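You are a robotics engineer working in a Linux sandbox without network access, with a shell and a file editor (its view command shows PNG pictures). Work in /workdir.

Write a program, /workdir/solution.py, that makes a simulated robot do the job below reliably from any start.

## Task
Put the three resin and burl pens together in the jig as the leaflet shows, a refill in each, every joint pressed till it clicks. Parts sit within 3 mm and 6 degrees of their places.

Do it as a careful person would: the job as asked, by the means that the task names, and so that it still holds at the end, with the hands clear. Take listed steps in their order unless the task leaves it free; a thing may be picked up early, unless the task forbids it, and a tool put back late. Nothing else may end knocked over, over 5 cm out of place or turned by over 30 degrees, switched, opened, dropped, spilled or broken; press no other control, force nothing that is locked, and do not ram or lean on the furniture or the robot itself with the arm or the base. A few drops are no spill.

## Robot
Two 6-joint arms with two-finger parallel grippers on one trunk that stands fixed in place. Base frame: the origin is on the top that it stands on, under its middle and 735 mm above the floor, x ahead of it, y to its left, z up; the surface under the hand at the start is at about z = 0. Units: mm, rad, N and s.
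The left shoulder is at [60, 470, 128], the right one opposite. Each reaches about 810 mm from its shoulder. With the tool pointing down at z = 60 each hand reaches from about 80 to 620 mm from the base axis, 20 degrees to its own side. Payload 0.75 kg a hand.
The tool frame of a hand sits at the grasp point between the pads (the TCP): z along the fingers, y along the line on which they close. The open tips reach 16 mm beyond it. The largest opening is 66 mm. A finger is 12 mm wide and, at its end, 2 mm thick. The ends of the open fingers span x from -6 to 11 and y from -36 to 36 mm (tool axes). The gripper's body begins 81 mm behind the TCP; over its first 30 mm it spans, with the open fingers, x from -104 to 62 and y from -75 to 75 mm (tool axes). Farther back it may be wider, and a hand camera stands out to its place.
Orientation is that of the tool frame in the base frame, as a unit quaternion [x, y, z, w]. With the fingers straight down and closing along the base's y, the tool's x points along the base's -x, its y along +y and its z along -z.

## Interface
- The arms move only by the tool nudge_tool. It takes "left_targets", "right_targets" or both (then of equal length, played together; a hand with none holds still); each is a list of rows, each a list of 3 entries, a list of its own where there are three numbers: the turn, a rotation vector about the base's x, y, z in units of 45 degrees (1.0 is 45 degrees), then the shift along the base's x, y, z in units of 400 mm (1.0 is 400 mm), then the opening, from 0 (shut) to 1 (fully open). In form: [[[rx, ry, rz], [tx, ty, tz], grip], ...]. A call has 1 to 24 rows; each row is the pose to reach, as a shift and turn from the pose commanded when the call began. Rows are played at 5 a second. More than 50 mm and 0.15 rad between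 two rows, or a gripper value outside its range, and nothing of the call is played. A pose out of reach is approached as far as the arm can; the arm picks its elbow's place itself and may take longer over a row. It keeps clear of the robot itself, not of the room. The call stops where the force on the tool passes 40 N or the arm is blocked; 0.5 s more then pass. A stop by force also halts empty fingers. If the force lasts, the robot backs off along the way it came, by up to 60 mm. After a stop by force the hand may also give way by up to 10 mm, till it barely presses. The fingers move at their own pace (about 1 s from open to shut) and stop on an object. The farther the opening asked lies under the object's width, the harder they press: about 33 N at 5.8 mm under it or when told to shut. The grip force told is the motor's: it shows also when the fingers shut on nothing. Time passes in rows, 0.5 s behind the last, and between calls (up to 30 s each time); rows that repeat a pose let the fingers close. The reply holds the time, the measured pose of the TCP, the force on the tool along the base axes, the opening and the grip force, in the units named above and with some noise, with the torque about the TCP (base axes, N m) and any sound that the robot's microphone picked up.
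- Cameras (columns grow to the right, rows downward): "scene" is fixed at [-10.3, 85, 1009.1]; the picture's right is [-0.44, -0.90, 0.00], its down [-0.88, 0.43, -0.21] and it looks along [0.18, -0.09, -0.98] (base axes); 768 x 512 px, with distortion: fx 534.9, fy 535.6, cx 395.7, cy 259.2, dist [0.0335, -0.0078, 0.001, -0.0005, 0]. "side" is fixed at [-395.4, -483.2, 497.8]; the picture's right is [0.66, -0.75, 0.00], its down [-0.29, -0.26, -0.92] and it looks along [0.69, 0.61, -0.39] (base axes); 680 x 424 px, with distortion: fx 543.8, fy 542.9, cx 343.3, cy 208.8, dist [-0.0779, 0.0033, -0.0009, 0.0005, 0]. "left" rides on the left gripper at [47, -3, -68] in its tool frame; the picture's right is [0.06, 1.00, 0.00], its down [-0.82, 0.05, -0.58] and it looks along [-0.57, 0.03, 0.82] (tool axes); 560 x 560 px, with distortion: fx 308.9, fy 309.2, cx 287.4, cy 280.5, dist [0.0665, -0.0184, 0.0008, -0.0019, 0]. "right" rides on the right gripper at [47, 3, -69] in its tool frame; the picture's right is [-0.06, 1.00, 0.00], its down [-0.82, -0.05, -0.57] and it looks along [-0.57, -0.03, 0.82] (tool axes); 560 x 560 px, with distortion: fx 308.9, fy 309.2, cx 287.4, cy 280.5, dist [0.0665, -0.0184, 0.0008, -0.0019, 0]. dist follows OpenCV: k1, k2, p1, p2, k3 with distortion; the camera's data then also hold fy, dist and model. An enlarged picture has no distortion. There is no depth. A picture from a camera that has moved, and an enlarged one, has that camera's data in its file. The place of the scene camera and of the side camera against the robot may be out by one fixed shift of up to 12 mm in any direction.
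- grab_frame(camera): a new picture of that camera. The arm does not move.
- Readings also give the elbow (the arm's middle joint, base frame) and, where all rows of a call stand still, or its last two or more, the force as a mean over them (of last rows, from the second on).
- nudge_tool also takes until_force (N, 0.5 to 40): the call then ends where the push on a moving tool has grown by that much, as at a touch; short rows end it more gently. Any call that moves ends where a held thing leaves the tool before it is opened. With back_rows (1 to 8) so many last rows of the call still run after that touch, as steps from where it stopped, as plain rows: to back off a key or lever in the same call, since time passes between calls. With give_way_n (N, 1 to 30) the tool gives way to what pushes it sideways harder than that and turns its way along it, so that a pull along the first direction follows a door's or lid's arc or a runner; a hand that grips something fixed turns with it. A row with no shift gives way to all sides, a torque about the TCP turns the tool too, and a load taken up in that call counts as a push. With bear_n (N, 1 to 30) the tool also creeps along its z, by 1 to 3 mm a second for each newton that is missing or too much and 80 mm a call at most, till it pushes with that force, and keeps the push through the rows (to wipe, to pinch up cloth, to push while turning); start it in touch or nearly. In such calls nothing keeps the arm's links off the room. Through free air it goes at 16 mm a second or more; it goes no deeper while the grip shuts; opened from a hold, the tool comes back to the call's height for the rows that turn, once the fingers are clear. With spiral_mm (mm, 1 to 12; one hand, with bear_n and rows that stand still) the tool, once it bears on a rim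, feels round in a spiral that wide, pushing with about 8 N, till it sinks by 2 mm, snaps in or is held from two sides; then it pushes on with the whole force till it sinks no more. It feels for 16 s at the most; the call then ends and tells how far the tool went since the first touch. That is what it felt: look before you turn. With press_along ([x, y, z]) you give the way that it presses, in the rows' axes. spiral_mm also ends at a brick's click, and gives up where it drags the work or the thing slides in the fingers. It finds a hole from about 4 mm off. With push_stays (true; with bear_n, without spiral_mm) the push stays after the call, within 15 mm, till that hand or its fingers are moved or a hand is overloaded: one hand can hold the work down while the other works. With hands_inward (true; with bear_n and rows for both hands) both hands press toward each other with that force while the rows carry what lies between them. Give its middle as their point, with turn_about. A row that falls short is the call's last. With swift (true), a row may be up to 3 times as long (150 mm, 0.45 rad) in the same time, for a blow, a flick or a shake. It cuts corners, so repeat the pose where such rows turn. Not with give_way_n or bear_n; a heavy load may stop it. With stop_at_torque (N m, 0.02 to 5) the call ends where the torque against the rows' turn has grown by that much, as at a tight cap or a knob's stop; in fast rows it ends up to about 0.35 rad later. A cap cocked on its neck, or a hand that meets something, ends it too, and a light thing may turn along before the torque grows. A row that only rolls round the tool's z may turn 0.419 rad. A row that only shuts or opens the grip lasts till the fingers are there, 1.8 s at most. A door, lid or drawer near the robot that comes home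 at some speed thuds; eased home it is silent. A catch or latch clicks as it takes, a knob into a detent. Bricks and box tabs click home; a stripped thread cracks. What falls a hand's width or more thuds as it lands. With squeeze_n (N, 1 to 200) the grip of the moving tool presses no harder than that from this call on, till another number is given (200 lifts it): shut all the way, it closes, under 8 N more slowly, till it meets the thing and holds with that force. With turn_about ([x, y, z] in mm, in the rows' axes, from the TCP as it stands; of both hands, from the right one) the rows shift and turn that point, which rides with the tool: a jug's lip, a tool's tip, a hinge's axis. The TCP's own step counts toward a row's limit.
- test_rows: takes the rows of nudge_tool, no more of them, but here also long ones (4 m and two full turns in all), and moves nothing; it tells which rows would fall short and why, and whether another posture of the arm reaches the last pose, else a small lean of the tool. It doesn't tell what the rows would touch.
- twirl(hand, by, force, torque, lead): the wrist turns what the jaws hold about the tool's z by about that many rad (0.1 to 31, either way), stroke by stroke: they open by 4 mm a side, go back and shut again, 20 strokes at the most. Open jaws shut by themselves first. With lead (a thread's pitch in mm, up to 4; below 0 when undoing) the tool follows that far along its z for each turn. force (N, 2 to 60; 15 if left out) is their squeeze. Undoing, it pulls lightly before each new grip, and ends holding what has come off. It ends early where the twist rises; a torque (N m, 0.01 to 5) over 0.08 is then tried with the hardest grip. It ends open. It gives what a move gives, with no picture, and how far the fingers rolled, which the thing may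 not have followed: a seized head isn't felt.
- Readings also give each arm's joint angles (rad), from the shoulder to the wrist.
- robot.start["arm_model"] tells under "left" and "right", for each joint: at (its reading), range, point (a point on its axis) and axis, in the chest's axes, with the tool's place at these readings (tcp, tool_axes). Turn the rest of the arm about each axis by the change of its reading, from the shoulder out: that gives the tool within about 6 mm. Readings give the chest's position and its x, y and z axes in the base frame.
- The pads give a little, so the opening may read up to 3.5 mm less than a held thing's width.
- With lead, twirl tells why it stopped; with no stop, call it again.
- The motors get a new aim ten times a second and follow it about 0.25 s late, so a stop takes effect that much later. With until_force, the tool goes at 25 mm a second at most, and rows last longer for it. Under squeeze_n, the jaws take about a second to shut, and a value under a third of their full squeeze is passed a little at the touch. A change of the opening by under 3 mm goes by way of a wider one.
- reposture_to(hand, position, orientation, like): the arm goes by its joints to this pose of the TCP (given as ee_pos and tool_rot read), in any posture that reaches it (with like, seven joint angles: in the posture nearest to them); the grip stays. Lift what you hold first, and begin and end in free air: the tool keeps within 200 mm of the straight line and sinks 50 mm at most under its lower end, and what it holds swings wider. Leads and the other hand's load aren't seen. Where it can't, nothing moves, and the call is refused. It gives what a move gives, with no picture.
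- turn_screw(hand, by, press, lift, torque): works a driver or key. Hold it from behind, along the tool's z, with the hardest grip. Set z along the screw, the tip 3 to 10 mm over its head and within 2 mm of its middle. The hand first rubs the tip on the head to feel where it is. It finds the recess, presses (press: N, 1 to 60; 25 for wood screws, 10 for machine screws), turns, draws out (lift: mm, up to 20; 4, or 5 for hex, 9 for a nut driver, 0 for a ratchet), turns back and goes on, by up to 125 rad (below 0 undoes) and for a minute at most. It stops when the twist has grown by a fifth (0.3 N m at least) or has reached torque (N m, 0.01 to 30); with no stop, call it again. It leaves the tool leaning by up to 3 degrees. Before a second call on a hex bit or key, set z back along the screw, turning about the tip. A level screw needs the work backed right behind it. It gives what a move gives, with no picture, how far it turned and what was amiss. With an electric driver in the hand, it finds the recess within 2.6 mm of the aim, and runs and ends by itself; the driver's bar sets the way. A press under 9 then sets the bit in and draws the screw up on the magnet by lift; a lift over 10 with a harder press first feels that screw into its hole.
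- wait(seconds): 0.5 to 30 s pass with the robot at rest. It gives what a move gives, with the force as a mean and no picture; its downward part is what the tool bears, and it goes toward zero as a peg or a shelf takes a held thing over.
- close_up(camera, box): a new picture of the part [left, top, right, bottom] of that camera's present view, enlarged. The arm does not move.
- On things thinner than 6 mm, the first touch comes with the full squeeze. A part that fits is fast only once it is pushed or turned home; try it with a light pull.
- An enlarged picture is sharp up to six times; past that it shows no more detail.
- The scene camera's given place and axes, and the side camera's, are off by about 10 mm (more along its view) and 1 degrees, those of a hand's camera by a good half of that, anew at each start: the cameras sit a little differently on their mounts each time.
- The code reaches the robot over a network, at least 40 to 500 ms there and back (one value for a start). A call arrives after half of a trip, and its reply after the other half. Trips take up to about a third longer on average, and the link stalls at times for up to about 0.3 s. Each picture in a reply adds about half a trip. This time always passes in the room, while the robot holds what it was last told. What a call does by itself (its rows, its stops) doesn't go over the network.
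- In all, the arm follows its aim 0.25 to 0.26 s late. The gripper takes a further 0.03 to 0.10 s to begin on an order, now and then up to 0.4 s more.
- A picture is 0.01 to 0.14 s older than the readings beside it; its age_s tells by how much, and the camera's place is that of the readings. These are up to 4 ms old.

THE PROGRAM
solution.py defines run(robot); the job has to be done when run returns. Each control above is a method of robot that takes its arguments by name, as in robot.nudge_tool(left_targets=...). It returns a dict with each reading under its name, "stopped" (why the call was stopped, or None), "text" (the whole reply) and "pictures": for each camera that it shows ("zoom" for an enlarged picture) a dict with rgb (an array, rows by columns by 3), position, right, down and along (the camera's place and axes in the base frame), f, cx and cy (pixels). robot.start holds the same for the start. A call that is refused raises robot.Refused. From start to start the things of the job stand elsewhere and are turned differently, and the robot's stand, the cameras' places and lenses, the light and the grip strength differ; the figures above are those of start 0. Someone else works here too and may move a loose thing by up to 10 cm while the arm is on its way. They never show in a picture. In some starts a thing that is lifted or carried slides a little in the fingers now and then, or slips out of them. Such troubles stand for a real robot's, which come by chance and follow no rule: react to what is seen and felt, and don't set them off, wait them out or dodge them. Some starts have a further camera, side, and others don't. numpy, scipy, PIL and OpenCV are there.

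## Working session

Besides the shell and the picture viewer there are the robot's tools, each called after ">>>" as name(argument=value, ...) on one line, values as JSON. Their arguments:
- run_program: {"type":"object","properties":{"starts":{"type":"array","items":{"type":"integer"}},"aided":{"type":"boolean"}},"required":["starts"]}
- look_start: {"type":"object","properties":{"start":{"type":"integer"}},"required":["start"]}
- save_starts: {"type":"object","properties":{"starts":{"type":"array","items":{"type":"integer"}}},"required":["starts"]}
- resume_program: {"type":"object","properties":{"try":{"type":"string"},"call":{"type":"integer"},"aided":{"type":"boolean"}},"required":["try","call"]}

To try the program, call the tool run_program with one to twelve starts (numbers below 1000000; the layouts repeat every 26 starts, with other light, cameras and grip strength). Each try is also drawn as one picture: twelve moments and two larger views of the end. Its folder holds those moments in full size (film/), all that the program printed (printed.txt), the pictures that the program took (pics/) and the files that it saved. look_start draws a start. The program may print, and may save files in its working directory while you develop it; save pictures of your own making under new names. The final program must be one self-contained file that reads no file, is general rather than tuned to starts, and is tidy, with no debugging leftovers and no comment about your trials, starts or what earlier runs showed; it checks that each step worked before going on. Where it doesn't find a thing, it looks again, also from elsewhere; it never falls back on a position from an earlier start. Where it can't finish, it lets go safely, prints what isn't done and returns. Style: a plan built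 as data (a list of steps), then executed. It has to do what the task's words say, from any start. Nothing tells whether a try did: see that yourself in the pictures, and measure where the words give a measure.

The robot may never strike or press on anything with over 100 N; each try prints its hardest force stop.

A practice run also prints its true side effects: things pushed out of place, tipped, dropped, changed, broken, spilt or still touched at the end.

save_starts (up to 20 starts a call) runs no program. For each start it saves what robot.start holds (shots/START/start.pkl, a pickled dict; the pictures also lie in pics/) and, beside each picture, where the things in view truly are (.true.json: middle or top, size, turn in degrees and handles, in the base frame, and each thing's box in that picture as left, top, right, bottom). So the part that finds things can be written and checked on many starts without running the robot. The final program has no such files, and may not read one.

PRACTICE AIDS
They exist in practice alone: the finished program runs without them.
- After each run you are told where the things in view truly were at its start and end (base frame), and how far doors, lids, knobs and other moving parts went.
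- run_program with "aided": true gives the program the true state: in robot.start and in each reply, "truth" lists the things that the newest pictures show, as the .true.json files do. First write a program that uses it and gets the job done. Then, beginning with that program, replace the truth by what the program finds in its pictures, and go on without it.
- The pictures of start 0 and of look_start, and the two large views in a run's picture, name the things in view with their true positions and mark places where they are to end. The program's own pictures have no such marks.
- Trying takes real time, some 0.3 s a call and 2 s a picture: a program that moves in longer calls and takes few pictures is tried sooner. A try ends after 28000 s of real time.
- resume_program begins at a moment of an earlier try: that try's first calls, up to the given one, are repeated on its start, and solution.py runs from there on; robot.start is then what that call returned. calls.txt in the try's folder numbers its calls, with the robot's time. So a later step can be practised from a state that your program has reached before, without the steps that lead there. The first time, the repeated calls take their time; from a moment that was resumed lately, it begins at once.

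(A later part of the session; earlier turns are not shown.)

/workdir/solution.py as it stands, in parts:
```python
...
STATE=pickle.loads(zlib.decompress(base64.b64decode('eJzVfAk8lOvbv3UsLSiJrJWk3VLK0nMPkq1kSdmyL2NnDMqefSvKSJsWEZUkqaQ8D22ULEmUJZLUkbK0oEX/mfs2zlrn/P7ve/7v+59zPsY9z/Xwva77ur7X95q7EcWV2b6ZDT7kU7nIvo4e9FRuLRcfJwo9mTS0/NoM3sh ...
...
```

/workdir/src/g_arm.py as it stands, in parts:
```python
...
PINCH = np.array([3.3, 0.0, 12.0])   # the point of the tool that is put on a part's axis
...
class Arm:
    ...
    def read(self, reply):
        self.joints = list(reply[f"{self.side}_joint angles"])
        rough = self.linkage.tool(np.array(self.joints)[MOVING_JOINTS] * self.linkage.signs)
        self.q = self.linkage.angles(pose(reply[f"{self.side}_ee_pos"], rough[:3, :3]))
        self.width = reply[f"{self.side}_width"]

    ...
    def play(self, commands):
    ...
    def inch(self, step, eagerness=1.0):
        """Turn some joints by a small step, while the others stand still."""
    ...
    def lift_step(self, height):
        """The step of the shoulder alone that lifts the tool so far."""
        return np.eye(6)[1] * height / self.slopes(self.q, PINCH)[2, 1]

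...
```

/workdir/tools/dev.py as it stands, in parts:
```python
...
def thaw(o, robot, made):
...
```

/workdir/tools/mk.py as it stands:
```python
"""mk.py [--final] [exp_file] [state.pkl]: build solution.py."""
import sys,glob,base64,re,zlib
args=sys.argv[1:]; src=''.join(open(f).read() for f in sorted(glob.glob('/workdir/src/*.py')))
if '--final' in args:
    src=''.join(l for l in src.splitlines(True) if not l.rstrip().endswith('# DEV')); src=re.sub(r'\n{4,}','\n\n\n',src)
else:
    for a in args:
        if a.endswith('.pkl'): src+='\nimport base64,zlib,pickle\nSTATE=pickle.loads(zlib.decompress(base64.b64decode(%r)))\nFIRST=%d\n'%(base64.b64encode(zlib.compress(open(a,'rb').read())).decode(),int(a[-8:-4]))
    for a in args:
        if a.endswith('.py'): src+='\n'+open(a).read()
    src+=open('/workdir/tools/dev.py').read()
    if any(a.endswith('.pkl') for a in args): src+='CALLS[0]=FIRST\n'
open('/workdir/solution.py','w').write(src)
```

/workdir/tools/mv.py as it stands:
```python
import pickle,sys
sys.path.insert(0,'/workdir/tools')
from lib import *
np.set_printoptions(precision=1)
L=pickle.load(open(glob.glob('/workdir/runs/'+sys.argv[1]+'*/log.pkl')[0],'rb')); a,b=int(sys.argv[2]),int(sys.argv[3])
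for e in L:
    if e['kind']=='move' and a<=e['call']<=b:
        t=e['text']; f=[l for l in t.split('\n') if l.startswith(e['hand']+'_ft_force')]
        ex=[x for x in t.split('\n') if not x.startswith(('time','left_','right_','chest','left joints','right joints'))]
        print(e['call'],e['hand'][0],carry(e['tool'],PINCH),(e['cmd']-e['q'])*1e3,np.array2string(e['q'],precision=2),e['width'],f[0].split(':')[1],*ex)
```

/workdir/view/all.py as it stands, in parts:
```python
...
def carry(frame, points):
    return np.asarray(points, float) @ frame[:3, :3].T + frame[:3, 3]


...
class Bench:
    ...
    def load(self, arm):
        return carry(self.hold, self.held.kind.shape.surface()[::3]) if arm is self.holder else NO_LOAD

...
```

```bash
cd /workdir && grep -v "settle" runs/032_start0/out.txt | cut -c1-150 | grep -v "  look" | sed -n '51,110p'; python3 tools/ov.py 032 -s420 -c4 r441 r443 r462 487 r615 r617 625 r626
```

```text
   fit 494 red short barrel 106/128 [ -10.8 -338.1    0.3] axis [ 0.2 -0.1] moved [ 0.2 -0.1  0.8]
   width 14.0 hold error [ 0.6 -0.5 -0.3]
== checkpoint 499 red short barrel held cpu 3
   put roll 70 cost 0.0
   fit 503 held red short barrel 84/90 [ 37.2 -24.7 228. ] axis [-0.3 -0.2] change [-0.4  0.   0. ] [-0.7 -0.1 -0.2]
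   fit 503 jig 89/100 [-0.1  0.1  0.1] axis [-0.  0.] 0.0
   fit 504 silver band 143/181 [-19.2   0.2 111.4] axis [ 0.1 -0.4] moved [ 0.1 -0.4 -0.1]
   put roll 70 cost 0.0
   fit 506 held red short barrel 81/89 [-18.9   1.4 181.6] axis [ 0.1 -0.5] change [ 0.1  0.1 -0. ] [ 0.1  0.1 -0.2]
   fit 506 silver band 130/182 [-19.3  -0.  111.4] axis [ 0.  -0.3] moved [-0.1 -0.2 -0.1]
   fit 509 held red short barrel 81/89 [-19.6  -0.5 167.1] axis [ 0.2 -0.2] change [0. 0. 0.] [-0. -0.  0.]
   fit 509 silver band 134/172 [-19.2   0.  111.4] axis [ 0.  -0.3] moved [0.  0.1 0. ]
   dip [-0.7 -1.3 -4.2]
   dip [-0.3 -0.9 -2.7]
   dip [-0.5 -1.8 -4.1]
   fit 525 held red short barrel 81/89 [-19.3  -0.4 169.2] axis [ 0.3 -0.7] change [ 0.2 -0.1  0. ] [ 0.1  0.1 -0. ]
   fit 525 silver band 131/178 [-19.2   0.  111.4] axis [-0.  -0.3] moved [ 0. -0. -0.]
   fit 531 held red short barrel 76/90 [-20.2  -1.  165.2] axis [ 0.6 -0.1] change [0. 0. 0.] [-0.  0.  0.]
   fit 531 silver band 126/158 [-19.3   0.2 111.4] axis [-0.  -0.3] moved [-0.1  0.2  0. ]
   dip [-1.  -2.5 -2.6]
   dip [-1.1 -2.5 -4.7]
   dip [-0.9 -2.2 -4.6]
   dip [-0.8 -2.2 -4.4]
   fit 541 held red short barrel 79/88 [-20.2  -0.5 169.5] axis [ 0.4 -0.7] change [ 0.1 -0.   0. ] [0.  0.1 0. ]
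   fit 541 silver band 130/178 [-19.3   0.3 111.4] axis [-0.  -0.2] moved [0.  0.2 0. ]
   fit 549 held red short barrel 71/90 [-20.5   0.6 165.3] axis [ 0.7 -0.4] change [-0.1  0.   0. ] [-0.  -0.1  0. ]
   fit 549 silver band 127/170 [-19.2   0.1 111.4] axis [-0.1 -0.3] moved [ 0.1 -0.3 -0. ]
   dip [-0.   0.8 -3.1]
   dip [ 0.3  1.3 -6. ]
   lowered [-0.3 -1.4 17.7]
   bear 3 [-0.8 -3.  15.5] pinch [-0.6 -2.7] [ 1.8  2.3 -9.5 -2.4 -4.  -2. ] 14.0
   bear 6 [-0.3 -1.9 13.2] pinch [ 0.  -1.6] [ 3.  -1.1 -4.7 -4.7 -3.4 -0.9] 14.0
   bear 9 [ 0.2 -4.1 12.9] pinch [ 0.4 -3.7] [  2.3   2.5  -3.4   2.5 -12.4  -1.7] 14.0
   bear 12 [ 0.2 -3.9 12.8] pinch [ 0.4 -3.5] [  2.2   1.7  -1.4   2.6 -13.5  -1.9] 14.0
   bear 14 [ 0.7 -2.8 12.4] pinch [ 0.8 -2.6] [ 2.2  2.6 -4.9  2.5 -5.  -1.8] 14.0
   bear 16 [ 0.9 -2.3 12. ] pinch [ 0.9 -2.1] [ 2.1  3.4 -6.5  2.6 -1.2  0. ] 13.7
   ! call 565 ['heard: snap'] None
   bear 18 [-1.1 -5.6 -1.1] pinch [-0.6 -4.5] [  2.3 -17.5  -9.7  -0.5 -15.    0.2] 13.7
   bear 21 [ 0.1 -1.3 -2.1] pinch [ 0.2 -1.3] [ 1.8  1.8 -3.5 -1.6 -1.6 -0.7] 13.7
   bear 21 [ 0.1 -1.1 -2.1] pinch [ 0.2 -1.1] [ 1.9  1.  -1.1 -2.1 -3.2  1.3] 13.7
   bear 6 [ 0.5 -0.4 -1.8] pinch [ 0.5 -0.4] [ 1.6  1.4 -1.5 -1.   0.7  1. ] 13.7
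   bear 0 [ 0.4 -0.3 -1.6] pinch [ 0.4 -0.3] [ 1.3  1.2 -1.4 -1.   0.8 -1.2] 13.7
   fit 572 red short barrel 95/129 [-19.2  -0.7 131.5] axis [ 0.1 -0.8] moved [-0.  -1.4 -0.5]
   stands [-0.  -1.4 -0.5]
== checkpoint 572 purple short barrel cpu 5
   take purple short barrel right (27, 0, 0) roll 75 cost 0.02
   fit 576 purple short barrel 70/129 [-172.1  -81.6   -0.6] axis [0.2 0.1] moved [ 0.2 -1.2 -0.3]
   fit 578 purple short barrel 108/128 [-172.2  -81.7    0.5] axis [0.1 0. ] moved [-0.2 -0.1  1.1]
   width 13.7 hold error [-0.   0.6 -1.1]
== checkpoint 583 purple short barrel held cpu 5
   put roll 60 cost 0.01
   fit 586 held purple short barrel 64/78 [ 32.7 -90.5 230.1] axis [ -5.8 -10.7] change [-0.1 -0.   0. ] [0.2 0.  0.4]
   fit 586 jig 172/183 [-0.1 -0.   0.1] axis [ 0. -0.] -0.0
   fit 587 black band 137/181 [-19.4 -62.3 111.6] axis [ 0.1 -0.3] moved [-0.5 -0.4 -0.1]
   put roll 60 cost 0.01
   fit 589 held purple short barrel 70/78 [-20.4 -64.3 186.7] axis [ 0.3 -0.4] change [0.1 0.  0. ] [ 0.   0.1 -0.1]
   fit 589 black band 85/185 [-19.5 -62.4 111.6] axis [ 0.2 -0.2] moved [ 0.  -0.   0.1]
   fit 593 held purple short barrel 64/79 [-19.1 -61.8 166.6] axis [ 0.4 -0.2] change [0.  0.1 0. ] [-0.  0.  0.]
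   fit 593 black band 77/144 [-19.4 -62.3 111.6] axis [ 0.3 -0.2] moved [0.2 0.  0. ]
   dip [-0.  -0.8 -6.8]
```

View /workdir/view/m.png

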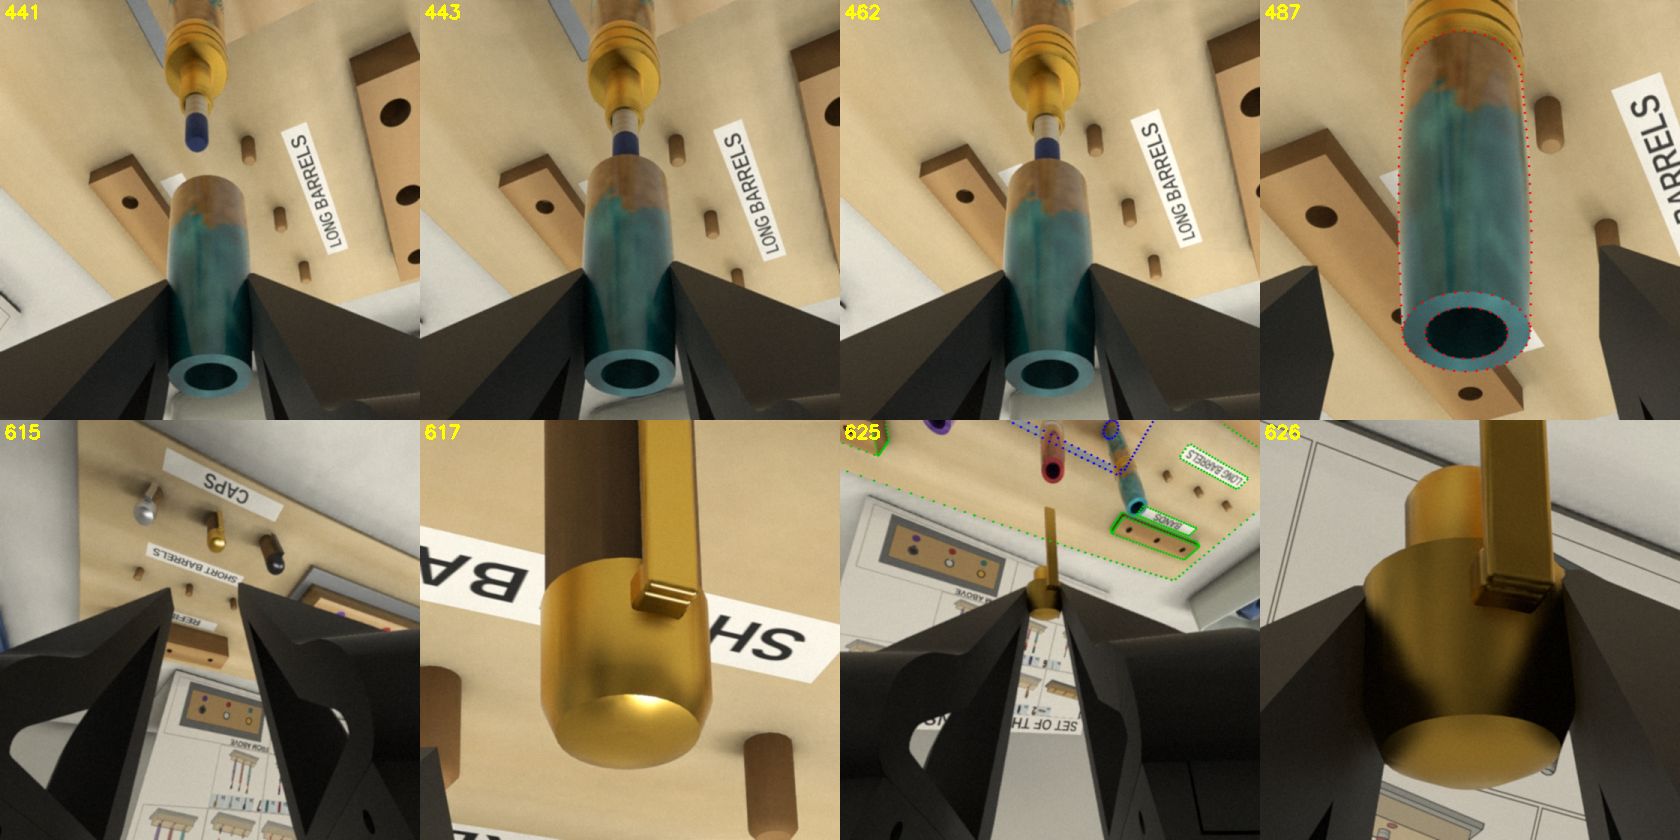

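```bash
cd /workdir && python3 tools/mv.py 032 440 458; echo; python3 tools/mv.py 032 505 520;  python3 tools/mv.py 032 528 536
```

```text
440 r [-20.   63.7 206.8] [ -3.2 -24.6  -3.5  -1.1  -2.8  -0.2] [1.22 0.59 0.79 0.   1.31 0.01] 13.7  [1.5, 8.3, 3.4]
442 r [-18.1  62.5 192.6] [ -1.  -29.7  -9.    0.9   0.4   2.5] [1.21 0.58 0.85 0.   1.26 0.  ] 13.7  [5.2, 13.0, 3.0]
444 r [-19.3  60.1 191. ] [ -0.7 -23.1 -10.2  -1.1 -10.4   2.8] [1.21 0.58 0.86 0.01 1.27 0.  ] 13.7  [-2.6, -3.8, -2.1]
445 r [-18.6  61.9 191.7] [ -0.8 -24.3 -10.9  -1.   -0.9   2.7] [1.21 0.58 0.86 0.01 1.26 0.  ] 13.7  [1.5, 5.0, 1.8]
446 r [-18.6  60.7 185.8] [ -0.7 -17.8  -4.5   0.9 -15.4   2.8] [1.21 0.59 0.85 0.   1.28 0.  ] 13.7  [-4.2, -11.6, -4.2]
447 r [-18.6  62.7 182.1] [ -0.4 -17.7 -10.6  -3.2  -2.2   3.2] [1.21 0.6  0.86 0.01 1.26 0.  ] 13.7  [-0.1, -0.9, -0.1]
448 r [-18.4  61.5 180.1] [  0.  -21.4 -10.   -1.4  -9.    3.6] [1.21 0.6  0.85 0.01 1.27 0.  ] 13.7  [-1.4, -3.9, -3.3]
449 r [-19.1  62.5 174.4] [ -0.9 -25.1 -12.9  -4.    2.5   1.7] [1.21 0.56 0.94 0.01 1.18 0.  ] 13.7  [1.4, 4.9, 0.2]
450 r [-18.9  61.3 173.5] [ -1.2 -22.5 -11.9   0.2  -4.1   1.4] [1.21 0.57 0.94 0.01 1.19 0.  ] 13.7  [0.4, 1.8, -0.2]
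451 r [-18.5  62.3 172.4] [-0.8 -8.3  2.1  0.2  9.4  1.2] [1.21 0.56 0.95 0.01 1.17 0.  ] 13.7  [2.9, 8.6, 9.0]
452 r [-18.9  60.9 172.2] [ 0.9  0.2  8.2 -2.2  7.7  2.3] [1.21 0.56 0.95 0.01 1.18 0.  ] 13.7  [2.2, 7.9, 12.4]
453 r [-19.4  60.  172. ] [ 2.1 10.5  8.4 -5.  11.2  3. ] [ 1.21  0.56  0.96  0.01  1.18 -0.  ] 13.7  [-0.8, 0.1, 11.8]
454 r [-18.9  60.1 172. ] [ 2.4 17.4 14.5 -1.9 13.7  2.7] [1.21 0.56 0.96 0.01 1.18 0.  ] 13.7  [1.2, 3.2, 15.5]
455 r [-18.2  60.  171.8] [ 2.4 23.3 15.7  3.5 17.2  2.1] [1.21 0.56 0.96 0.   1.18 0.  ] 13.7  [1.0, 2.9, 18.4]
456 r [-18.6  60.1 171.9] [ 2.7 29.1 17.8  3.3 19.   2. ] [1.21 0.56 0.96 0.   1.18 0.  ] 13.7  [1.3, 4.3, 20.0]
457 r [-19.6  59.1 171.8] [ 3.1 35.  20.8  1.3 13.9  1.9] [1.21 0.56 0.96 0.01 1.18 0.  ] 13.7  [-3.4, -8.5, 16.0]
458 r [-18.5  61.  171.6] [ 3.3 39.9 21.7  3.6 26.2  1.7] [1.21 0.56 0.96 0.   1.17 0.  ] 13.7  [2.7, 5.6, 23.3]

505 r [-18.6   0.5 209.2] [ -1.8 -28.5  -7.3   2.5   1.3   3.4] [ 1.17  0.52  0.85  0.01  1.53 -0.04] 14.0  [4.5, 10.2, 3.9]
507 r [-19.   -0.4 194.6] [ -0.2 -28.2 -13.2  -1.1   5.8   4.1] [ 1.17  0.51  0.93  0.01  1.47 -0.04] 14.0  [5.1, 12.1, 2.9]
508 r [-19.3  -1.5 194.5] [  0.2 -23.5 -12.8  -1.2   0.4   4.5] [ 1.17  0.51  0.93  0.01  1.47 -0.04] 14.0  [0.9, 4.6, 1.0]
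510 r [-19.5  -2.  193.9] [  0.3 -21.5 -11.   -1.2  -4.6   4.6] [ 1.17  0.51  0.93  0.01  1.48 -0.04] 14.0  [0.6, -2.4, -1.6]
511 r [-19.6  -2.3 194.4] [  0.3 -22.3  -7.7  -1.2  -9.1   4.6] [ 1.17  0.51  0.92  0.01  1.48 -0.04] 14.0  [-3.5, -7.9, -5.0]
512 r [-19.4  -1.9 190.7] [ -0.5 -23.9 -14.5   1.   -2.1   3.8] [ 1.17  0.51  0.93  0.01  1.48 -0.04] 14.0  [-0.2, -2.2, -3.6]
513 r [-19.5   0.1 193.1] [ -0.1 -21.6 -12.1  -4.5   2.2   4.2] [ 1.17  0.51  0.93  0.01  1.47 -0.04] 14.0  [2.8, 6.0, 1.6]
514 r [-19.8  -0.7 192.5] [ -0.1 -22.7 -13.8  -4.5  -0.3   4.2] [ 1.17  0.51  0.93  0.01  1.47 -0.04] 14.0  [1.1, 2.4, 0.8]
515 r [-20.4  -2.4 189.8] [  0.2 -28.4 -12.3  -2.   -6.7   4.5] [ 1.17  0.51  0.93  0.01  1.48 -0.04] 14.0  [-2.3, -4.3, -4.0]
516 r [-19.    0.  191.5] [ -0.4 -28.6  -5.1   1.6   1.4   3.9] [ 1.17  0.51  0.93  0.01  1.47 -0.04] 14.0  [3.6, 8.6, 2.9]
517 r [-20.3  -1.8 191.2] [ -0.1 -29.2  -6.7  -1.5  -8.7   4.2] [ 1.17  0.51  0.93  0.01  1.48 -0.04] 14.0  [1.1, 3.2, -1.3]
518 r [-20.6  -2.  191.3] [ -0.5 -26.4  -6.9  -1.8  -7.4   3.8] [ 1.17  0.51  0.93  0.01  1.48 -0.04] 14.0  [0.4, 1.7, -0.8]
519 r [-19.5  -2.6 189. ] [  0.4 -30.   -8.5  -0.3  -7.6   3.3] [ 1.17  0.51  0.93  0.01  1.48 -0.04] 14.0  [0.4, -0.7, -2.1]
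520 r [-19.   -0.2 191.8] [  1.2 -29.   -3.8  -3.3  -0.7   4.1] [ 1.17  0.51  0.92  0.01  1.47 -0.04] 14.0  [4.0, 8.6, 3.4]
528 r [-20.2  -2.4 195.7] [ -0.3 -23.6  -6.8  -1.   -7.4   0.6] [ 1.17  0.5   0.93  0.01  1.48 -0.04] 14.0  [0.5, 0.0, -0.4]
529 r [-19.6  -2.3 195. ] [ -0.1 -22.9  -7.3   1.   -5.8   0.8] [ 1.17  0.51  0.93  0.01  1.48 -0.04] 14.0  [0.5, 0.5, -0.9]
530 r [-19.3  -2.  192.6] [  0.3 -25.1 -11.3   0.9  -1.5   1.2] [ 1.17  0.51  0.93  0.01  1.47 -0.04] 14.0  [0.8, 1.9, -0.8]
532 r [-19.5  -2.4 192.6] [  0.2 -22.5  -9.6   0.9  -5.5   1.1] [ 1.17  0.51  0.93  0.01  1.48 -0.04] 14.0  [0.0, -2.2, -2.1]
533 r [-19.5  -2.5 192. ] [ -0.2 -27.   -8.7   1.7  -3.2   0.7] [ 1.17  0.51  0.93  0.01  1.48 -0.04] 14.0  [1.8, 4.4, 0.7]
534 r [-19.8  -3.  191.6] [ -0.2 -26.6  -9.3   0.7  -5.4   0.7] [ 1.17  0.51  0.93  0.01  1.48 -0.04] 14.0  [-1.2, -1.0, -2.9]
535 r [-19.8  -1.4 190.5] [ -0.1 -26.9 -13.2  -2.3   4.1   0.8] [ 1.17  0.51  0.94  0.01  1.47 -0.04] 14.0  [3.3, 11.8, 3.1]
536 r [-19.8  -2.1 184.4] [  0.3 -17.5 -15.7  -2.4   0.2   1.2] [ 1.17  0.52  0.94  0.01  1.47 -0.04] 14.0  [-1.7, -3.0, -1.4]
```

```bash
cd /workdir && cat > /tmp/jit.py <<'E'
import pickle,glob,numpy as np
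np.set_printoptions(precision=1,suppress=True,linewidth=200)
L=[e for e in pickle.load(open('/workdir/runs/032_start0/log.pkl','rb')) if e['kind']=='move']
for a,b in zip(L,L[1:]):
    if 507<=b['call']<=548: print(b['call'],'dcmd',(b['cmd']-a['cmd'])*1e3,'dq',(b['q']-a['q'])*1e3,'trail',(b['cmd']-b['q'])*1e3, [l for l in b['text'].split('\n') if l.startswith('time')][0])
E
python3 /tmp/jit.py; sed -n 1,60p src/d_kinematics.py
```

```text
507 dcmd [  1.8 -17.3  72.9  -3.6 -56.6   1. ] dq [  0.2 -17.6  78.8  -0.1 -61.2   0.2] trail [ -0.2 -28.2 -13.2  -1.1   5.8   4.1] time: 914.6
508 dcmd [0.  4.6 0.  0.  0.  0. ] dq [-0.4 -0.  -0.4  0.1  5.4 -0.4] trail [  0.2 -23.5 -12.8  -1.2   0.4   4.5] time: 916.6
510 dcmd [0.  3.9 0.  0.  0.  0. ] dq [-0.   1.9 -1.8 -0.   5.  -0. ] trail [  0.3 -21.5 -11.   -1.2  -4.6   4.6] time: 919.2
511 dcmd [ 0. -0.  0.  0.  0.  0.] dq [-0.   0.8 -3.2  0.   4.5 -0. ] trail [  0.3 -22.3  -7.7  -1.2  -9.1   4.6] time: 921.3
512 dcmd [0.  1.5 0.  0.  0.  0. ] dq [ 0.8  3.1  6.8 -2.2 -6.9  0.8] trail [ -0.5 -23.9 -14.5   1.   -2.1   3.8] time: 923.5
513 dcmd [ 0.   0.   0.  -0.4 -3.   0. ] dq [-0.4 -2.3 -2.4  5.1 -7.3 -0.4] trail [ -0.1 -21.6 -12.1  -4.5   2.2   4.2] time: 925.6
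514 dcmd [ 0.  -1.2  0.   0.   0.   0. ] dq [ 0.  -0.2  1.7 -0.   2.5  0. ] trail [ -0.1 -22.7 -13.8  -4.5  -0.3   4.2] time: 927.6
515 dcmd [ 0.  -3.9  6.1  2.6 -0.8  0. ] dq [-0.3  1.8  4.6  0.1  5.6 -0.3] trail [  0.2 -28.4 -12.3  -2.   -6.7   4.5] time: 929.5
516 dcmd [ 0.   0.   2.9  0.5 -1.7  0. ] dq [ 0.6  0.2 -4.4 -3.1 -9.9  0.6] trail [ -0.4 -28.6  -5.1   1.6   1.4   3.9] time: 931.9
517 dcmd [ 0.   0.  -2.9  0.   1.5  0. ] dq [-0.3  0.6 -1.3  3.1 11.7 -0.3] trail [ -0.1 -29.2  -6.7  -1.5  -8.7   4.2] time: 933.8
518 dcmd [ 0.   2.3  0.  -0.4  2.6  0. ] dq [ 0.4 -0.4  0.2 -0.1  1.2  0.4] trail [ -0.5 -26.4  -6.9  -1.8  -7.4   3.8] time: 936.1
519 dcmd [-0.6 -0.3  0.  -0.6 -0.1  0. ] dq [-1.5  3.2  1.6 -2.1  0.2  0.5] trail [  0.4 -30.   -8.5  -0.3  -7.6   3.3] time: 938.4
520 dcmd [ 0.   0.  -1.3  1.2 -0.1  0. ] dq [-0.8 -1.  -5.9  4.2 -7.  -0.8] trail [  1.2 -29.   -3.8  -3.3  -0.7   4.1] time: 940.6
521 dcmd [ 0.  23.3  0.   0.   0.   0. ] dq [ 0.3  8.6 13.5 -0.1 -4.1  0.3] trail [  0.9 -14.2 -17.3  -3.3   3.4   3.8] time: 943.9
522 dcmd [ 0.  -4.4  0.   0.   0.   0. ] dq [ 0.5  0.8 -6.1 -2.1  3.3  0.5] trail [  0.5 -19.4 -11.2  -1.2   0.1   3.3] time: 946.1
523 dcmd [0.  3.5 0.  0.  0.  0. ] dq [-0.3  3.1 -1.5  0.1  5.4 -0.3] trail [  0.7 -19.   -9.7  -1.2  -5.3   3.6] time: 948.6
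524 dcmd [  0.  -30.8   0.    0.    0.    0. ] dq [  0.7 -21.7  -7.2  -3.2  -2.1   2.7] trail [  0.1 -28.2  -2.4   1.9  -3.2   0.9] time: 951.9
526 dcmd [0.  6.2 0.  0.  0.  0. ] dq [-0.6 -0.2  2.   0.1  2.2 -0.6] trail [  0.7 -21.8  -4.4   1.8  -5.4   1.5] time: 954.4
527 dcmd [0. 1. 0. 0. 0. 0.] dq [-0.1 -2.   6.1  0.  -5.2 -0.1] trail [  0.8 -18.9 -10.6   1.8  -0.2   1.6] time: 956.6
528 dcmd [ 0.  -3.1  0.   0.   0.   0. ] dq [ 1.1  1.6 -3.7  2.8  7.1  1.1] trail [ -0.3 -23.6  -6.8  -1.   -7.4   0.6] time: 958.7
529 dcmd [0.  1.8 0.  0.  0.  0. ] dq [-0.2  1.1  0.5 -1.9 -1.6 -0.2] trail [ -0.1 -22.9  -7.3   1.   -5.8   0.8] time: 960.7
530 dcmd [0. 0. 0. 0. 0. 0.] dq [-0.3  2.3  4.   0.1 -4.3 -0.3] trail [  0.3 -25.1 -11.3   0.9  -1.5   1.2] time: 962.8
532 dcmd [0.  3.3 0.  0.  0.  0. ] dq [ 0.1  0.8 -1.7 -0.   4.   0.1] trail [  0.2 -22.5  -9.6   0.9  -5.5   1.1] time: 965.1
533 dcmd [ 0.  -3.9  1.8 -0.3  1.8  0. ] dq [ 0.4  0.6  0.9 -1.1 -0.5  0.4] trail [ -0.2 -27.   -8.7   1.7  -3.2   0.7] time: 967.1
534 dcmd [ 0.   0.4  0.6 -1.  -0.5  0. ] dq [-0.  -0.   1.3  0.   1.8 -0. ] trail [ -0.2 -26.6  -9.3   0.7  -5.4   0.7] time: 969.2
535 dcmd [ 0.  -0.1  0.   0.  -0.6  0. ] dq [ -0.    0.2   3.9   3.  -10.1  -0.1] trail [ -0.1 -26.9 -13.2  -2.3   4.1   0.8] time: 971.4
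536 dcmd [ 0.  19.1  0.   0.   0.   0. ] dq [-0.4  9.6  2.5  0.1  3.9 -0.4] trail [  0.3 -17.5 -15.7  -2.4   0.2   1.2] time: 974.5
537 dcmd [0.  1.9 0.  0.  0.  0. ] dq [ 0.2  5.5 -2.6 -0.   3.1  0.2] trail [  0.1 -21.  -13.1  -2.4  -2.9   1. ] time: 976.9
538 dcmd [0.  1.4 0.  0.  0.  0. ] dq [ 0.8  0.6 -1.2 -2.2 -0.4  0.9] trail [ -0.7 -20.2 -11.8  -0.2  -2.6   0.1] time: 979.2
539 dcmd [0.  0.8 0.  0.  0.  0. ] dq [-0.2  0.3 -1.2  0.   0.9 -0.2] trail [ -0.6 -19.8 -10.7  -0.2  -3.4   0.3] time: 981.4
540 dcmd [  0.  -30.8   0.    0.    0.    0. ] dq [ -0.4 -25.3  -2.6  -0.5  -5.1  -2.4] trail [ -0.1 -25.3  -8.1   0.2   1.6   2.7] time: 984.7
542 dcmd [0.  6.6 0.  0.  0.  0. ] dq [ 0.5 -0.6  3.5 -0.1  3.2  0.5] trail [ -0.7 -18.1 -11.5   0.4  -1.5   2.2] time: 987.2
543 dcmd [ 0. -3.  0.  0.  0.  0.] dq [-0.1  1.8 -3.3  0.   1.5 -0.1] trail [ -0.5 -22.8  -8.2   0.3  -3.    2.4] time: 989.4
544 dcmd [0.  1.9 0.  0.  0.  0. ] dq [-0.2  2.   1.1  0.   0.9 -0.1] trail [ -0.4 -22.9  -9.4   0.3  -3.9   2.5] time: 991.7
545 dcmd [  0.   -3.1   0.    0.3 -10.7   0. ] dq [-0.2  0.6 -5.5  0.1 -5.1 -0.2] trail [ -0.2 -26.6  -3.9   0.5  -9.5   2.7] time: 994.6
546 dcmd [0. 6. 0. 0. 0. 0.] dq [ 0.1  1.1  2.9 -0.  -0.   0.2] trail [ -0.3 -21.7  -6.8   0.5  -9.4   2.5] time: 996.8
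547 dcmd [ 0.  -4.5 -1.1  0.1  1.4  0. ] dq [-0.1  3.  -2.4  0.   2.4 -0.1] trail [ -0.2 -29.1  -5.5   0.6 -10.4   2.6] time: 999.1
548 dcmd [0.  2.6 0.  0.2 2.7 0. ] dq [ 0.8  0.9  2.6  2.8 -4.6  0.8] trail [ -1.  -27.4  -8.2  -2.1  -3.2   1.8] time: 1001.3
# ------------------------------------------------------------------------------------ the arms

MOVING_JOINTS = [0, 1, 3, 4, 5, 6]


class Linkage:
    """An arm with a spherical wrist.  At zero angles it points straight up."""

    def __init__(self, model, chest):
        at, points, axes, limits = (np.array(model[key], float)[MOVING_JOINTS]
                                    for key in ("at", "point", "axis", "range"))
        undone, upright_points, upright_axes = np.eye(4), [], []
        for angle, point, axis in zip(at, points, unit(axes)):
            upright_points.append(carry(undone, point))
            upright_axes.append(undone[:3, :3] @ axis)
            undone = undone @ pose(point) @ pose(rotation=turn(-angle * axis)) @ pose(-point)
        self.signs = np.sign(np.sum(upright_axes, axis=1))
        self.limits = np.sort(limits * self.signs[:, None], axis=1)
        self.shoulder = upright_points[1] + np.round(chest)
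        self.upper = upright_points[2] - upright_points[1]
        self.fore = upright_points[4][2] - upright_points[2][2]
        self.hand = carry(undone, model["tcp"])[2] - upright_points[4][2]

    def frames(self, q):
        """The frame of each link, and last that of the tool, in the base frame."""
        offsets = (self.shoulder, (0, 0, 0), (self.upper[0], 0, self.upper[2]), (0, 0, self.fore),
                   (0, 0, 0), (0, 0, self.hand))
        frame, frames = np.eye(4), []
        for i, (angle, offset) in enumerate(zip(q, offsets)):
            c, s = math.cos(angle), math.sin(angle)
            about_z = i in (0, 3, 5)
            frame = frame @ pose(offset, [[c, -s, 0], [s, c, 0], [0, 0, 1]] if about_z
                                 else [[c, 0, s], [0, 1, 0], [-s, 0, c]])
            frames.append(frame)
        return frames

    def tool(self, q):
        return self.frames(q)[-1]

    def angles(self, tool):
        """Joint angles for a tool pose, elbow up, or None if it lies too far."""
        wrist = tool[:3, 3] - self.hand * tool[:3, 2] - self.shoulder
        upper, bend = math.hypot(self.upper[0], self.upper[2]), math.atan2(self.upper[0], self.upper[2])
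        span = np.linalg.norm(wrist)
        cosine = (span ** 2 - upper ** 2 - self.fore ** 2) / (2 * upper * self.fore)
        if abs(cosine) > 0.9995:
            return None
        elbow = math.acos(cosine)
        swing = math.atan2(wrist[1], wrist[0])
        lift = (math.atan2(math.hypot(wrist[0], wrist[1]), wrist[2]) - bend
                - math.atan2(self.fore * math.sin(elbow), upper + self.fore * cosine))
        rest = turn([0, -(lift + elbow + bend), 0]) @ turn([0, 0, -swing]) @ tool[:3, :3]
        return np.array([swing, lift, elbow + bend, math.atan2(rest[1, 2], rest[0, 2]),
                         math.acos(np.clip(rest[2, 2], -1, 1)), math.atan2(rest[2, 1], -rest[2, 0])])

    def slack(self, q):
        """How far (rad) the angles stay from the joints' ends and from stretched postures."""
        if q is None:
            return -1.0
        stretched = q[2] - math.atan2(self.upper[0], self.upper[2]) - 0.15
```

```bash
cd /workdir && cat > /tmp/jit.py <<'E'
import pickle,glob,numpy as np
np.set_printoptions(precision=1,suppress=True,linewidth=200)
n=0
for f in ('028_start2','032_start0'):
  A=pickle.load(open(f'/workdir/runs/{f}/log.pkl','rb')); L=[e for e in A if e['kind']=='move']
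  for a,b in zip(L,L[1:]):
    if a['hand']==b['hand'] and np.abs(b['cmd']-a['cmd']).max()<1e-9 and n<22: n+=1; print(b['call']-a['call'],b['call'],'dq',(b['q']-a['q'])*1e3,'trail',(b['cmd']-b['q'])*1e3,a['width'],b['width'])
  d=[(b['q']-a['q'])*1e3 for a,b in zip(A,A[1:]) if a['kind']=='move' and b['kind']=='pic' and a['hand']==b['hand']]
  print('pic after move',np.std(d,0),np.abs(d).max(0))
E
python3 /tmp/jit.py; ls exp; grep -n "def " exp/*.py | head -40
```

```text
1 38 dq [-0.1  0.4  0.1  0.  -3.5 -0.1] trail [  0.4 -14.6  -8.7   0.9   1.9  -2.3] 26.9 11.6
1 60 dq [ 0.6  1.6 -1.9 -2.  -1.7  0.6] trail [  0.6 -17.7  -6.8   3.   -2.2  -1.4] 11.6 25.5
1 72 dq [ 0.2 -0.   0.1 -0.   1.9  0.2] trail [  2.2 -14.4  -6.8  -0.3  -1.9  -0.4] 27.5 11.6
1 87 dq [ 0.4 -0.3  0.8 -2.1 -0.5  0.4] trail [  1.1 -18.7  -6.2   1.2  -5.7  -0.2] 11.6 25.5
1 98 dq [0. 0. 0. 0. 0. 0.] trail [-0.  -8.7 -8.6  2.1 -0.3 -1.2] 26.9 11.6
1 128 dq [ 0.1  0.  -2.7 -1.   2.7  0. ] trail [  1.7 -21.2  -1.1   0.8 -11.9  -1.6] 11.6 25.5
3 155 dq [-0.1 -0.8 -0.4 -0.  -0.9 -0.1] trail [ -1.6 -10.8 -14.7   3.6   1.7  -1.5] 28.9 28.9
3 176 dq [-0.3 -0.1  0.5 -0.  -1.4 -0.3] trail [  2.  -12.4  -9.8   0.3   3.4   4.4] 28.9 28.9
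1 184 dq [-0.1 -0.6  1.3 -1.  -2.8 -0. ] trail [  0.6 -12.4 -11.5   1.1   1.2   3. ] 28.9 13.9
1 206 dq [ 0.1  1.9 -3.9  0.   4.   0. ] trail [  0.1 -16.8  -9.9   0.8  -4.9  -0.9] 13.6 27.5
1 222 dq [ 0.4 -1.3  2.5 -4.1 -6.1  0.4] trail [  0.5 -18.5  -6.7   3.   -1.    0.6] 28.6 14.6
1 245 dq [ 0.1 -0.4  0.7  1.  -3.2  0.1] trail [ -0.6 -14.4  -7.5   0.2  -5.6  -1.2] 14.6 28.6
1 258 dq [-0.3  0.6 -1.3 -4.9  0.8 -0.4] trail [  0.7 -18.7  -7.7   2.9  -6.3   1.7] 28.6 14.6
1 282 dq [ 0.1  0.7 -0.8 -0.   0.1  0.1] trail [  1.3  -9.8  -4.8   0.2 -12.1   0.9] 13.6 27.5
1 288 dq [-0.3 -0.4  0.6 -0.8 -3.2 -0.4] trail [ -2.8 -14.   -6.2   3.7  -7.3  -2.7] 27.5 13.6
1 294 dq [-0.1  0.2 -0.1 -2.  -5.1 -0. ] trail [  0.7 -12.6 -10.7   2.4   1.8  -0.8] 13.6 27.5
1 300 dq [ 0.1  0.6 -1.2 -0.1  3.7  0.2] trail [  0.1 -12.6  -6.6  -2.2  -8.    7.1] 27.5 13.6
1 309 dq [ 0.2  0.5 -1.1  6.8  0.6 -0.6] trail [  1.  -13.3  -7.7  -3.5  -6.9  -0.8] 13.6 28.6
1 321 dq [-0.5  0.  -0.4 -0.   0.4 -0.5] trail [ -0.5 -13.2 -13.9  -0.1   1.7  -3.6] 29.6 15.6
1 344 dq [ -0.1   0.3   7.7   0.  -13.   -0.1] trail [ -0.3 -24.4 -13.8  -1.4   8.5  -0.5] 15.6 28.6
1 355 dq [ -1.8  -1.1   3.7  -0.1 -13.7  -0.4] trail [  0.8 -17.9  -8.   -0.2   1.8  -1. ] 29.6 14.6
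1 380 dq [ 0.2 -1.3  2.5  3.9 -1.2  0.2] trail [ -0.9 -19.  -13.   -2.5   0.1   0.1] 14.6 28.6
pic after move [0.6 4.2 7.2 0.8 4.6 0.8] [ 1.   7.3 13.3  2.3  9.   1.5]
pic after move [0.5 1.1 2.3 0.6 1.7 1.1] [0.8 1.9 4.2 3.2 5.4 2.6]
arm0.py
base.py
e1.py
e10.py
e11.py
e12.py
e13.py
e2.py
e3.py
e4.py
e5.py
e6.py
e7.py
e8.py
e9.py
kin.py
r1.py
r2.py
r3.py
r4.py
r5.py
r6.py
s1.py
s2.py
exp/arm0.py:4:def extra(r): return [x for x in r['text'].split('\n') if not x.startswith(('time','left_','right_','chest','left joints','right joints'))]
exp/arm0.py:5:def jacobian(link,q,point):
exp/arm0.py:10:    def __init__(s):
exp/arm0.py:12:    def lead(s,lev,d=np.zeros(6)): return (s.gains*np.column_stack([lev,np.ones(6),d])).sum(1)
exp/arm0.py:13:    def learn(s,lev,d,seen,moved):
exp/arm0.py:18:    def __init__(s,robot,name,base,log,model=None,chest=None,reply=None):
exp/arm0.py:23:    def lead(s,q,d=np.zeros(6)): return s.servo.lead(s.link.leverage(q),d)
exp/arm0.py:24:    def read(s,r):
exp/arm0.py:26:    def anchor(s):
exp/arm0.py:29:    def play(s,qs,**kw):
exp/arm0.py:41:    def tool(s): return s.cal.tool(s.q)
exp/arm0.py:42:    def path(s,q0,q1):
exp/arm0.py:48:    def follow(s,qs,hold=2,relax=True,learn=True,pt=(3.3,0,12)):
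exp/arm0.py:58:    def go(s,T):
exp/arm0.py:61:    def line(s,T,step=2.,**kw):
exp/arm0.py:64:    def settle(s,T,tol=1.,n=3,pt=(3.3,0,12)):
exp/arm0.py:69:    def load(s,T,pt,force,extra_lead=0):
exp/arm0.py:73:    def fingers(s,p):
exp/arm0.py:76:    def watch(s,P,size,tag=None):
exp/arm0.py:79:    def shot(s,box=None,tag=None):
exp/arm0.py:83:    def look(s,tag=None):
exp/arm0.py:89:    def hand(s,w,**kw):
exp/arm0.py:91:def setup(robot):
exp/arm0.py:93:def done(log,*A): pickle.dump(dict(log=log,cal={a.name:(a.cal.state,a.cal.told_mount,a.cal.base) for a in A},cmd={a.name:a.cmd for a in A if a.anchored},grip={a.name:a.grip for a in A},servo={a.name:a.servo.gains for a in A}),open('log.pkl','wb')); print([np.round(a.servo.gains.T*1e3,1) for a in A])
exp/arm0.py:94:def grasp(P,h,t=0,z=12.):
exp/arm0.py:96:def back(G,d): return G@pose((0,0,-d))
exp/arm0.py:97:def pick(A,G,w=30):
exp/arm0.py:99:def restore(robot):
exp/base.py:3:def rv(v): return Rot.from_rotvec(v).as_matrix()
exp/base.py:4:def lg(R): return Rot.from_matrix(R).as_rotvec()
exp/base.py:6:def tool(yaw,tilt=0): # deg; tilt>0: fingers point toward yaw direction, camera below
exp/base.py:9:    def __init__(s,robot):
exp/base.py:12:    def meas(s,h): return Rot.from_quat(s.last[h+'_tool_rot']).as_matrix(),np.array(s.last[h+'_ee_pos'],float)
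exp/base.py:13:    def rec(s,kind,r,**kw):
exp/base.py:17:    def go(s,h,p=None,R=None,grip=None,step=40.,hold=0,**kw):
exp/base.py:23:    def play(s,h,poses,**kw):
exp/base.py:30:    def pic(s,c,box=None,tag=None):
exp/base.py:33:    def save(s): pickle.dump(dict(log=s.log,start={k:v for k,v in s.r.start.items() if k!='pictures'}),open('log.pkl','wb'))
exp/base.py:34:    def show(s,h,t=''):
exp/e1.py:1:def run(robot):
```

```bash
cd /workdir && cat > exp/j1.py <<'E'

def run(robot):
    bench = thaw(STATE, robot, {}); arm = bench.holder
    def show(tag, q0, t0): print('J', tag.ljust(10), 'dq', (arm.q-q0)*1e3, 'trail', (arm.command-arm.q)*1e3, 'move', carry(arm.tool, PINCH)-t0)
    def do(tag, f):
        q0, t0 = arm.q.copy(), carry(arm.tool, PINCH); f(); show(tag, q0, t0)
    wait = lambda: arm.read(robot.wait(seconds=0.5))
    for k in range(3):
        do('lift', lambda: arm.inch(arm.lift_step(4*(-1)**k)))
        for _ in range(3): do('wait', wait)
        for _ in range(3): do('still2', lambda: arm.play([arm.command]*2))
        for _ in range(3): do('still10', lambda: arm.play([arm.command]*10))
        for _ in range(2): do('wait', wait)
E
python3 tools/mk.py exp/j1.py runs/032_start0/state_0626.pkl
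```

```text
(no output)
```

>>> resume_program(try="032_start0", call=626)

```text
start 0: the program ran to its end; ended at 1191 s after 36 calls; force stops 0; side effects: pn cap teal is still touched; picture: runs/033_start0/film.png
truly, at the start (base frame, mm): gold nib middle [217.0, 185.0, 41.0], turned -90.0 degrees; ink refill middle [363.0, -136.0, 71.0], turned -90.0 degrees; silver nib middle [217.0, 237.0, 41.0], turned -90.0 degrees; ink refill middle [364.0, -188.0, 71.0], turned -90.0 degrees; black nib middle [217.0, 289.0, 41.0], turned -90.0 degrees; ink refill middle [364.0, -239.0, 71.0], turned -90.0 degrees; long teal barrel middle [118.0, 171.0, 29.0], turned -33.0 degrees; gold band middle [363.0, 289.0, 38.0], turned -90.0 degrees; short teal barrel middle [410.0, -177.0, 39.0], turned 100.0 degrees; gold clip cap middle [215.0, -187.0, 46.0], turned -90.0 degrees; long red barrel middle [422.0, 290.0, 47.0], turned 25.0 degrees; silver band middle [363.0, 185.0, 38.0], turned -90.0 degrees; short red barrel middle [279.0, -313.0, 21.0], turned 137.0 degrees; silver clip cap middle [215.0, -239.0, 46.0], turned -90.0 degrees; long purple barrel middle [167.0, 58.0, 29.0], turned -35.0 degrees; black band middle [363.0, 237.0, 38.0], turned -90.0 degrees
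truly, at the end (base frame, mm): gold nib middle [271.0, 87.0, 49.0], turned -97.0 degrees; ink refill middle [271.0, 87.0, 111.0], turned -30.0 degrees; silver nib middle [271.0, 25.0, 49.0], turned -101.0 degrees; ink refill middle [271.0, 25.0, 111.0], turned -93.0 degrees; black nib middle [271.0, -37.0, 49.0], turned -118.0 degrees; ink refill middle [271.0, -37.0, 111.0], turned -71.0 degrees; long teal barrel middle [271.0, 87.0, 91.0], turned -27.0 degrees; gold band middle [271.0, 87.0, 129.0], turned -128.0 degrees; short teal barrel middle [271.0, 87.0, 152.0], turned 139.0 degrees; gold clip cap middle [270.0, 18.0, 260.0], turned -87.0 degrees; long red barrel middle [271.0, 25.0, 91.0], turned -15.0 degrees; silver band middle [271.0, 25.0, 129.0], turned -117.0 degrees; short red barrel middle [271.0, 25.0, 152.0], turned -86.0 degrees; silver clip cap middle [215.0, -239.0, 46.0], turned -90.0 degrees; long purple barrel middle [271.0, -37.0, 91.0], turned -53.0 degrees; black band middle [271.0, -37.0, 129.0], turned -115.0 degrees
J lift       dq [ -0.7  -0.7 -13.9   4.2  11.   -2.6] trail [ -0.8 -27.8  -5.4  -4.7  -6.5   2.8] move [-0.8 -0.7  4.2]
J wait       dq [ 0.5 -4.3  7.4 -2.2 -6.6  2.7] trail [ -1.3 -23.4 -12.8  -2.6   0.1   0.1] move [ 0.2 -0.1  0.3]
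J wait       dq [ 0.   0.4 -1.3  0.   0.9 -0.3] trail [ -1.3 -23.8 -11.5  -2.6  -0.8   0.4] move [-0.   0.   0.2]
J wait       dq [ 0.2 -0.2  0.3 -0.1 -0.   0.2] trail [ -1.5 -23.7 -11.8  -2.5  -0.8   0.2] move [-0.1 -0.   0. ]
J still2     dq [ 0.   0.2 -0.7  0.   0.5 -0.1] trail [ -1.5 -23.9 -11.1  -2.5  -1.2   0.4] move [-0.   0.   0.1]
J still2     dq [ 0.   0.4 -1.3  0.   0.9 -0.3] trail [ -1.5 -24.2  -9.8  -2.5  -2.1   0.7] move [-0.   0.   0.2]
J still2     dq [-0.2  0.3 -0.9  0.1  0.5 -0.4] trail [ -1.3 -24.6  -8.8  -2.6  -2.6   1. ] move [0.1 0.  0.1]
J still10    dq [-0.7  0.7 -3.7  0.2  2.6 -1.6] trail [ -0.6 -25.3  -5.1  -2.8  -5.2   2.6] move [ 0.3 -0.2  0.7]
J still10    dq [-0.  -0.6  0.1  0.  -0.5  0.2] trail [ -0.6 -24.8  -5.2  -2.8  -4.7   2.4] move [0.  0.  0.3]
J still10    dq [ 0.2 -1.1  1.7 -0.1 -1.4  0.7] trail [ -0.8 -23.7  -6.9  -2.8  -3.3   1.8] move [-0.1  0.   0.1]
J wait       dq [-0.1 -0.3  0.2  0.   0.1 -0.1] trail [ -0.7 -23.3  -7.1  -2.8  -3.4   1.9] move [-0.  -0.1  0.1]
J wait       dq [ 0.   0.2 -0.7  0.   0.5 -0.1] trail [ -0.7 -23.5  -6.4  -2.8  -3.8   2. ] move [-0.   0.   0.1]
```

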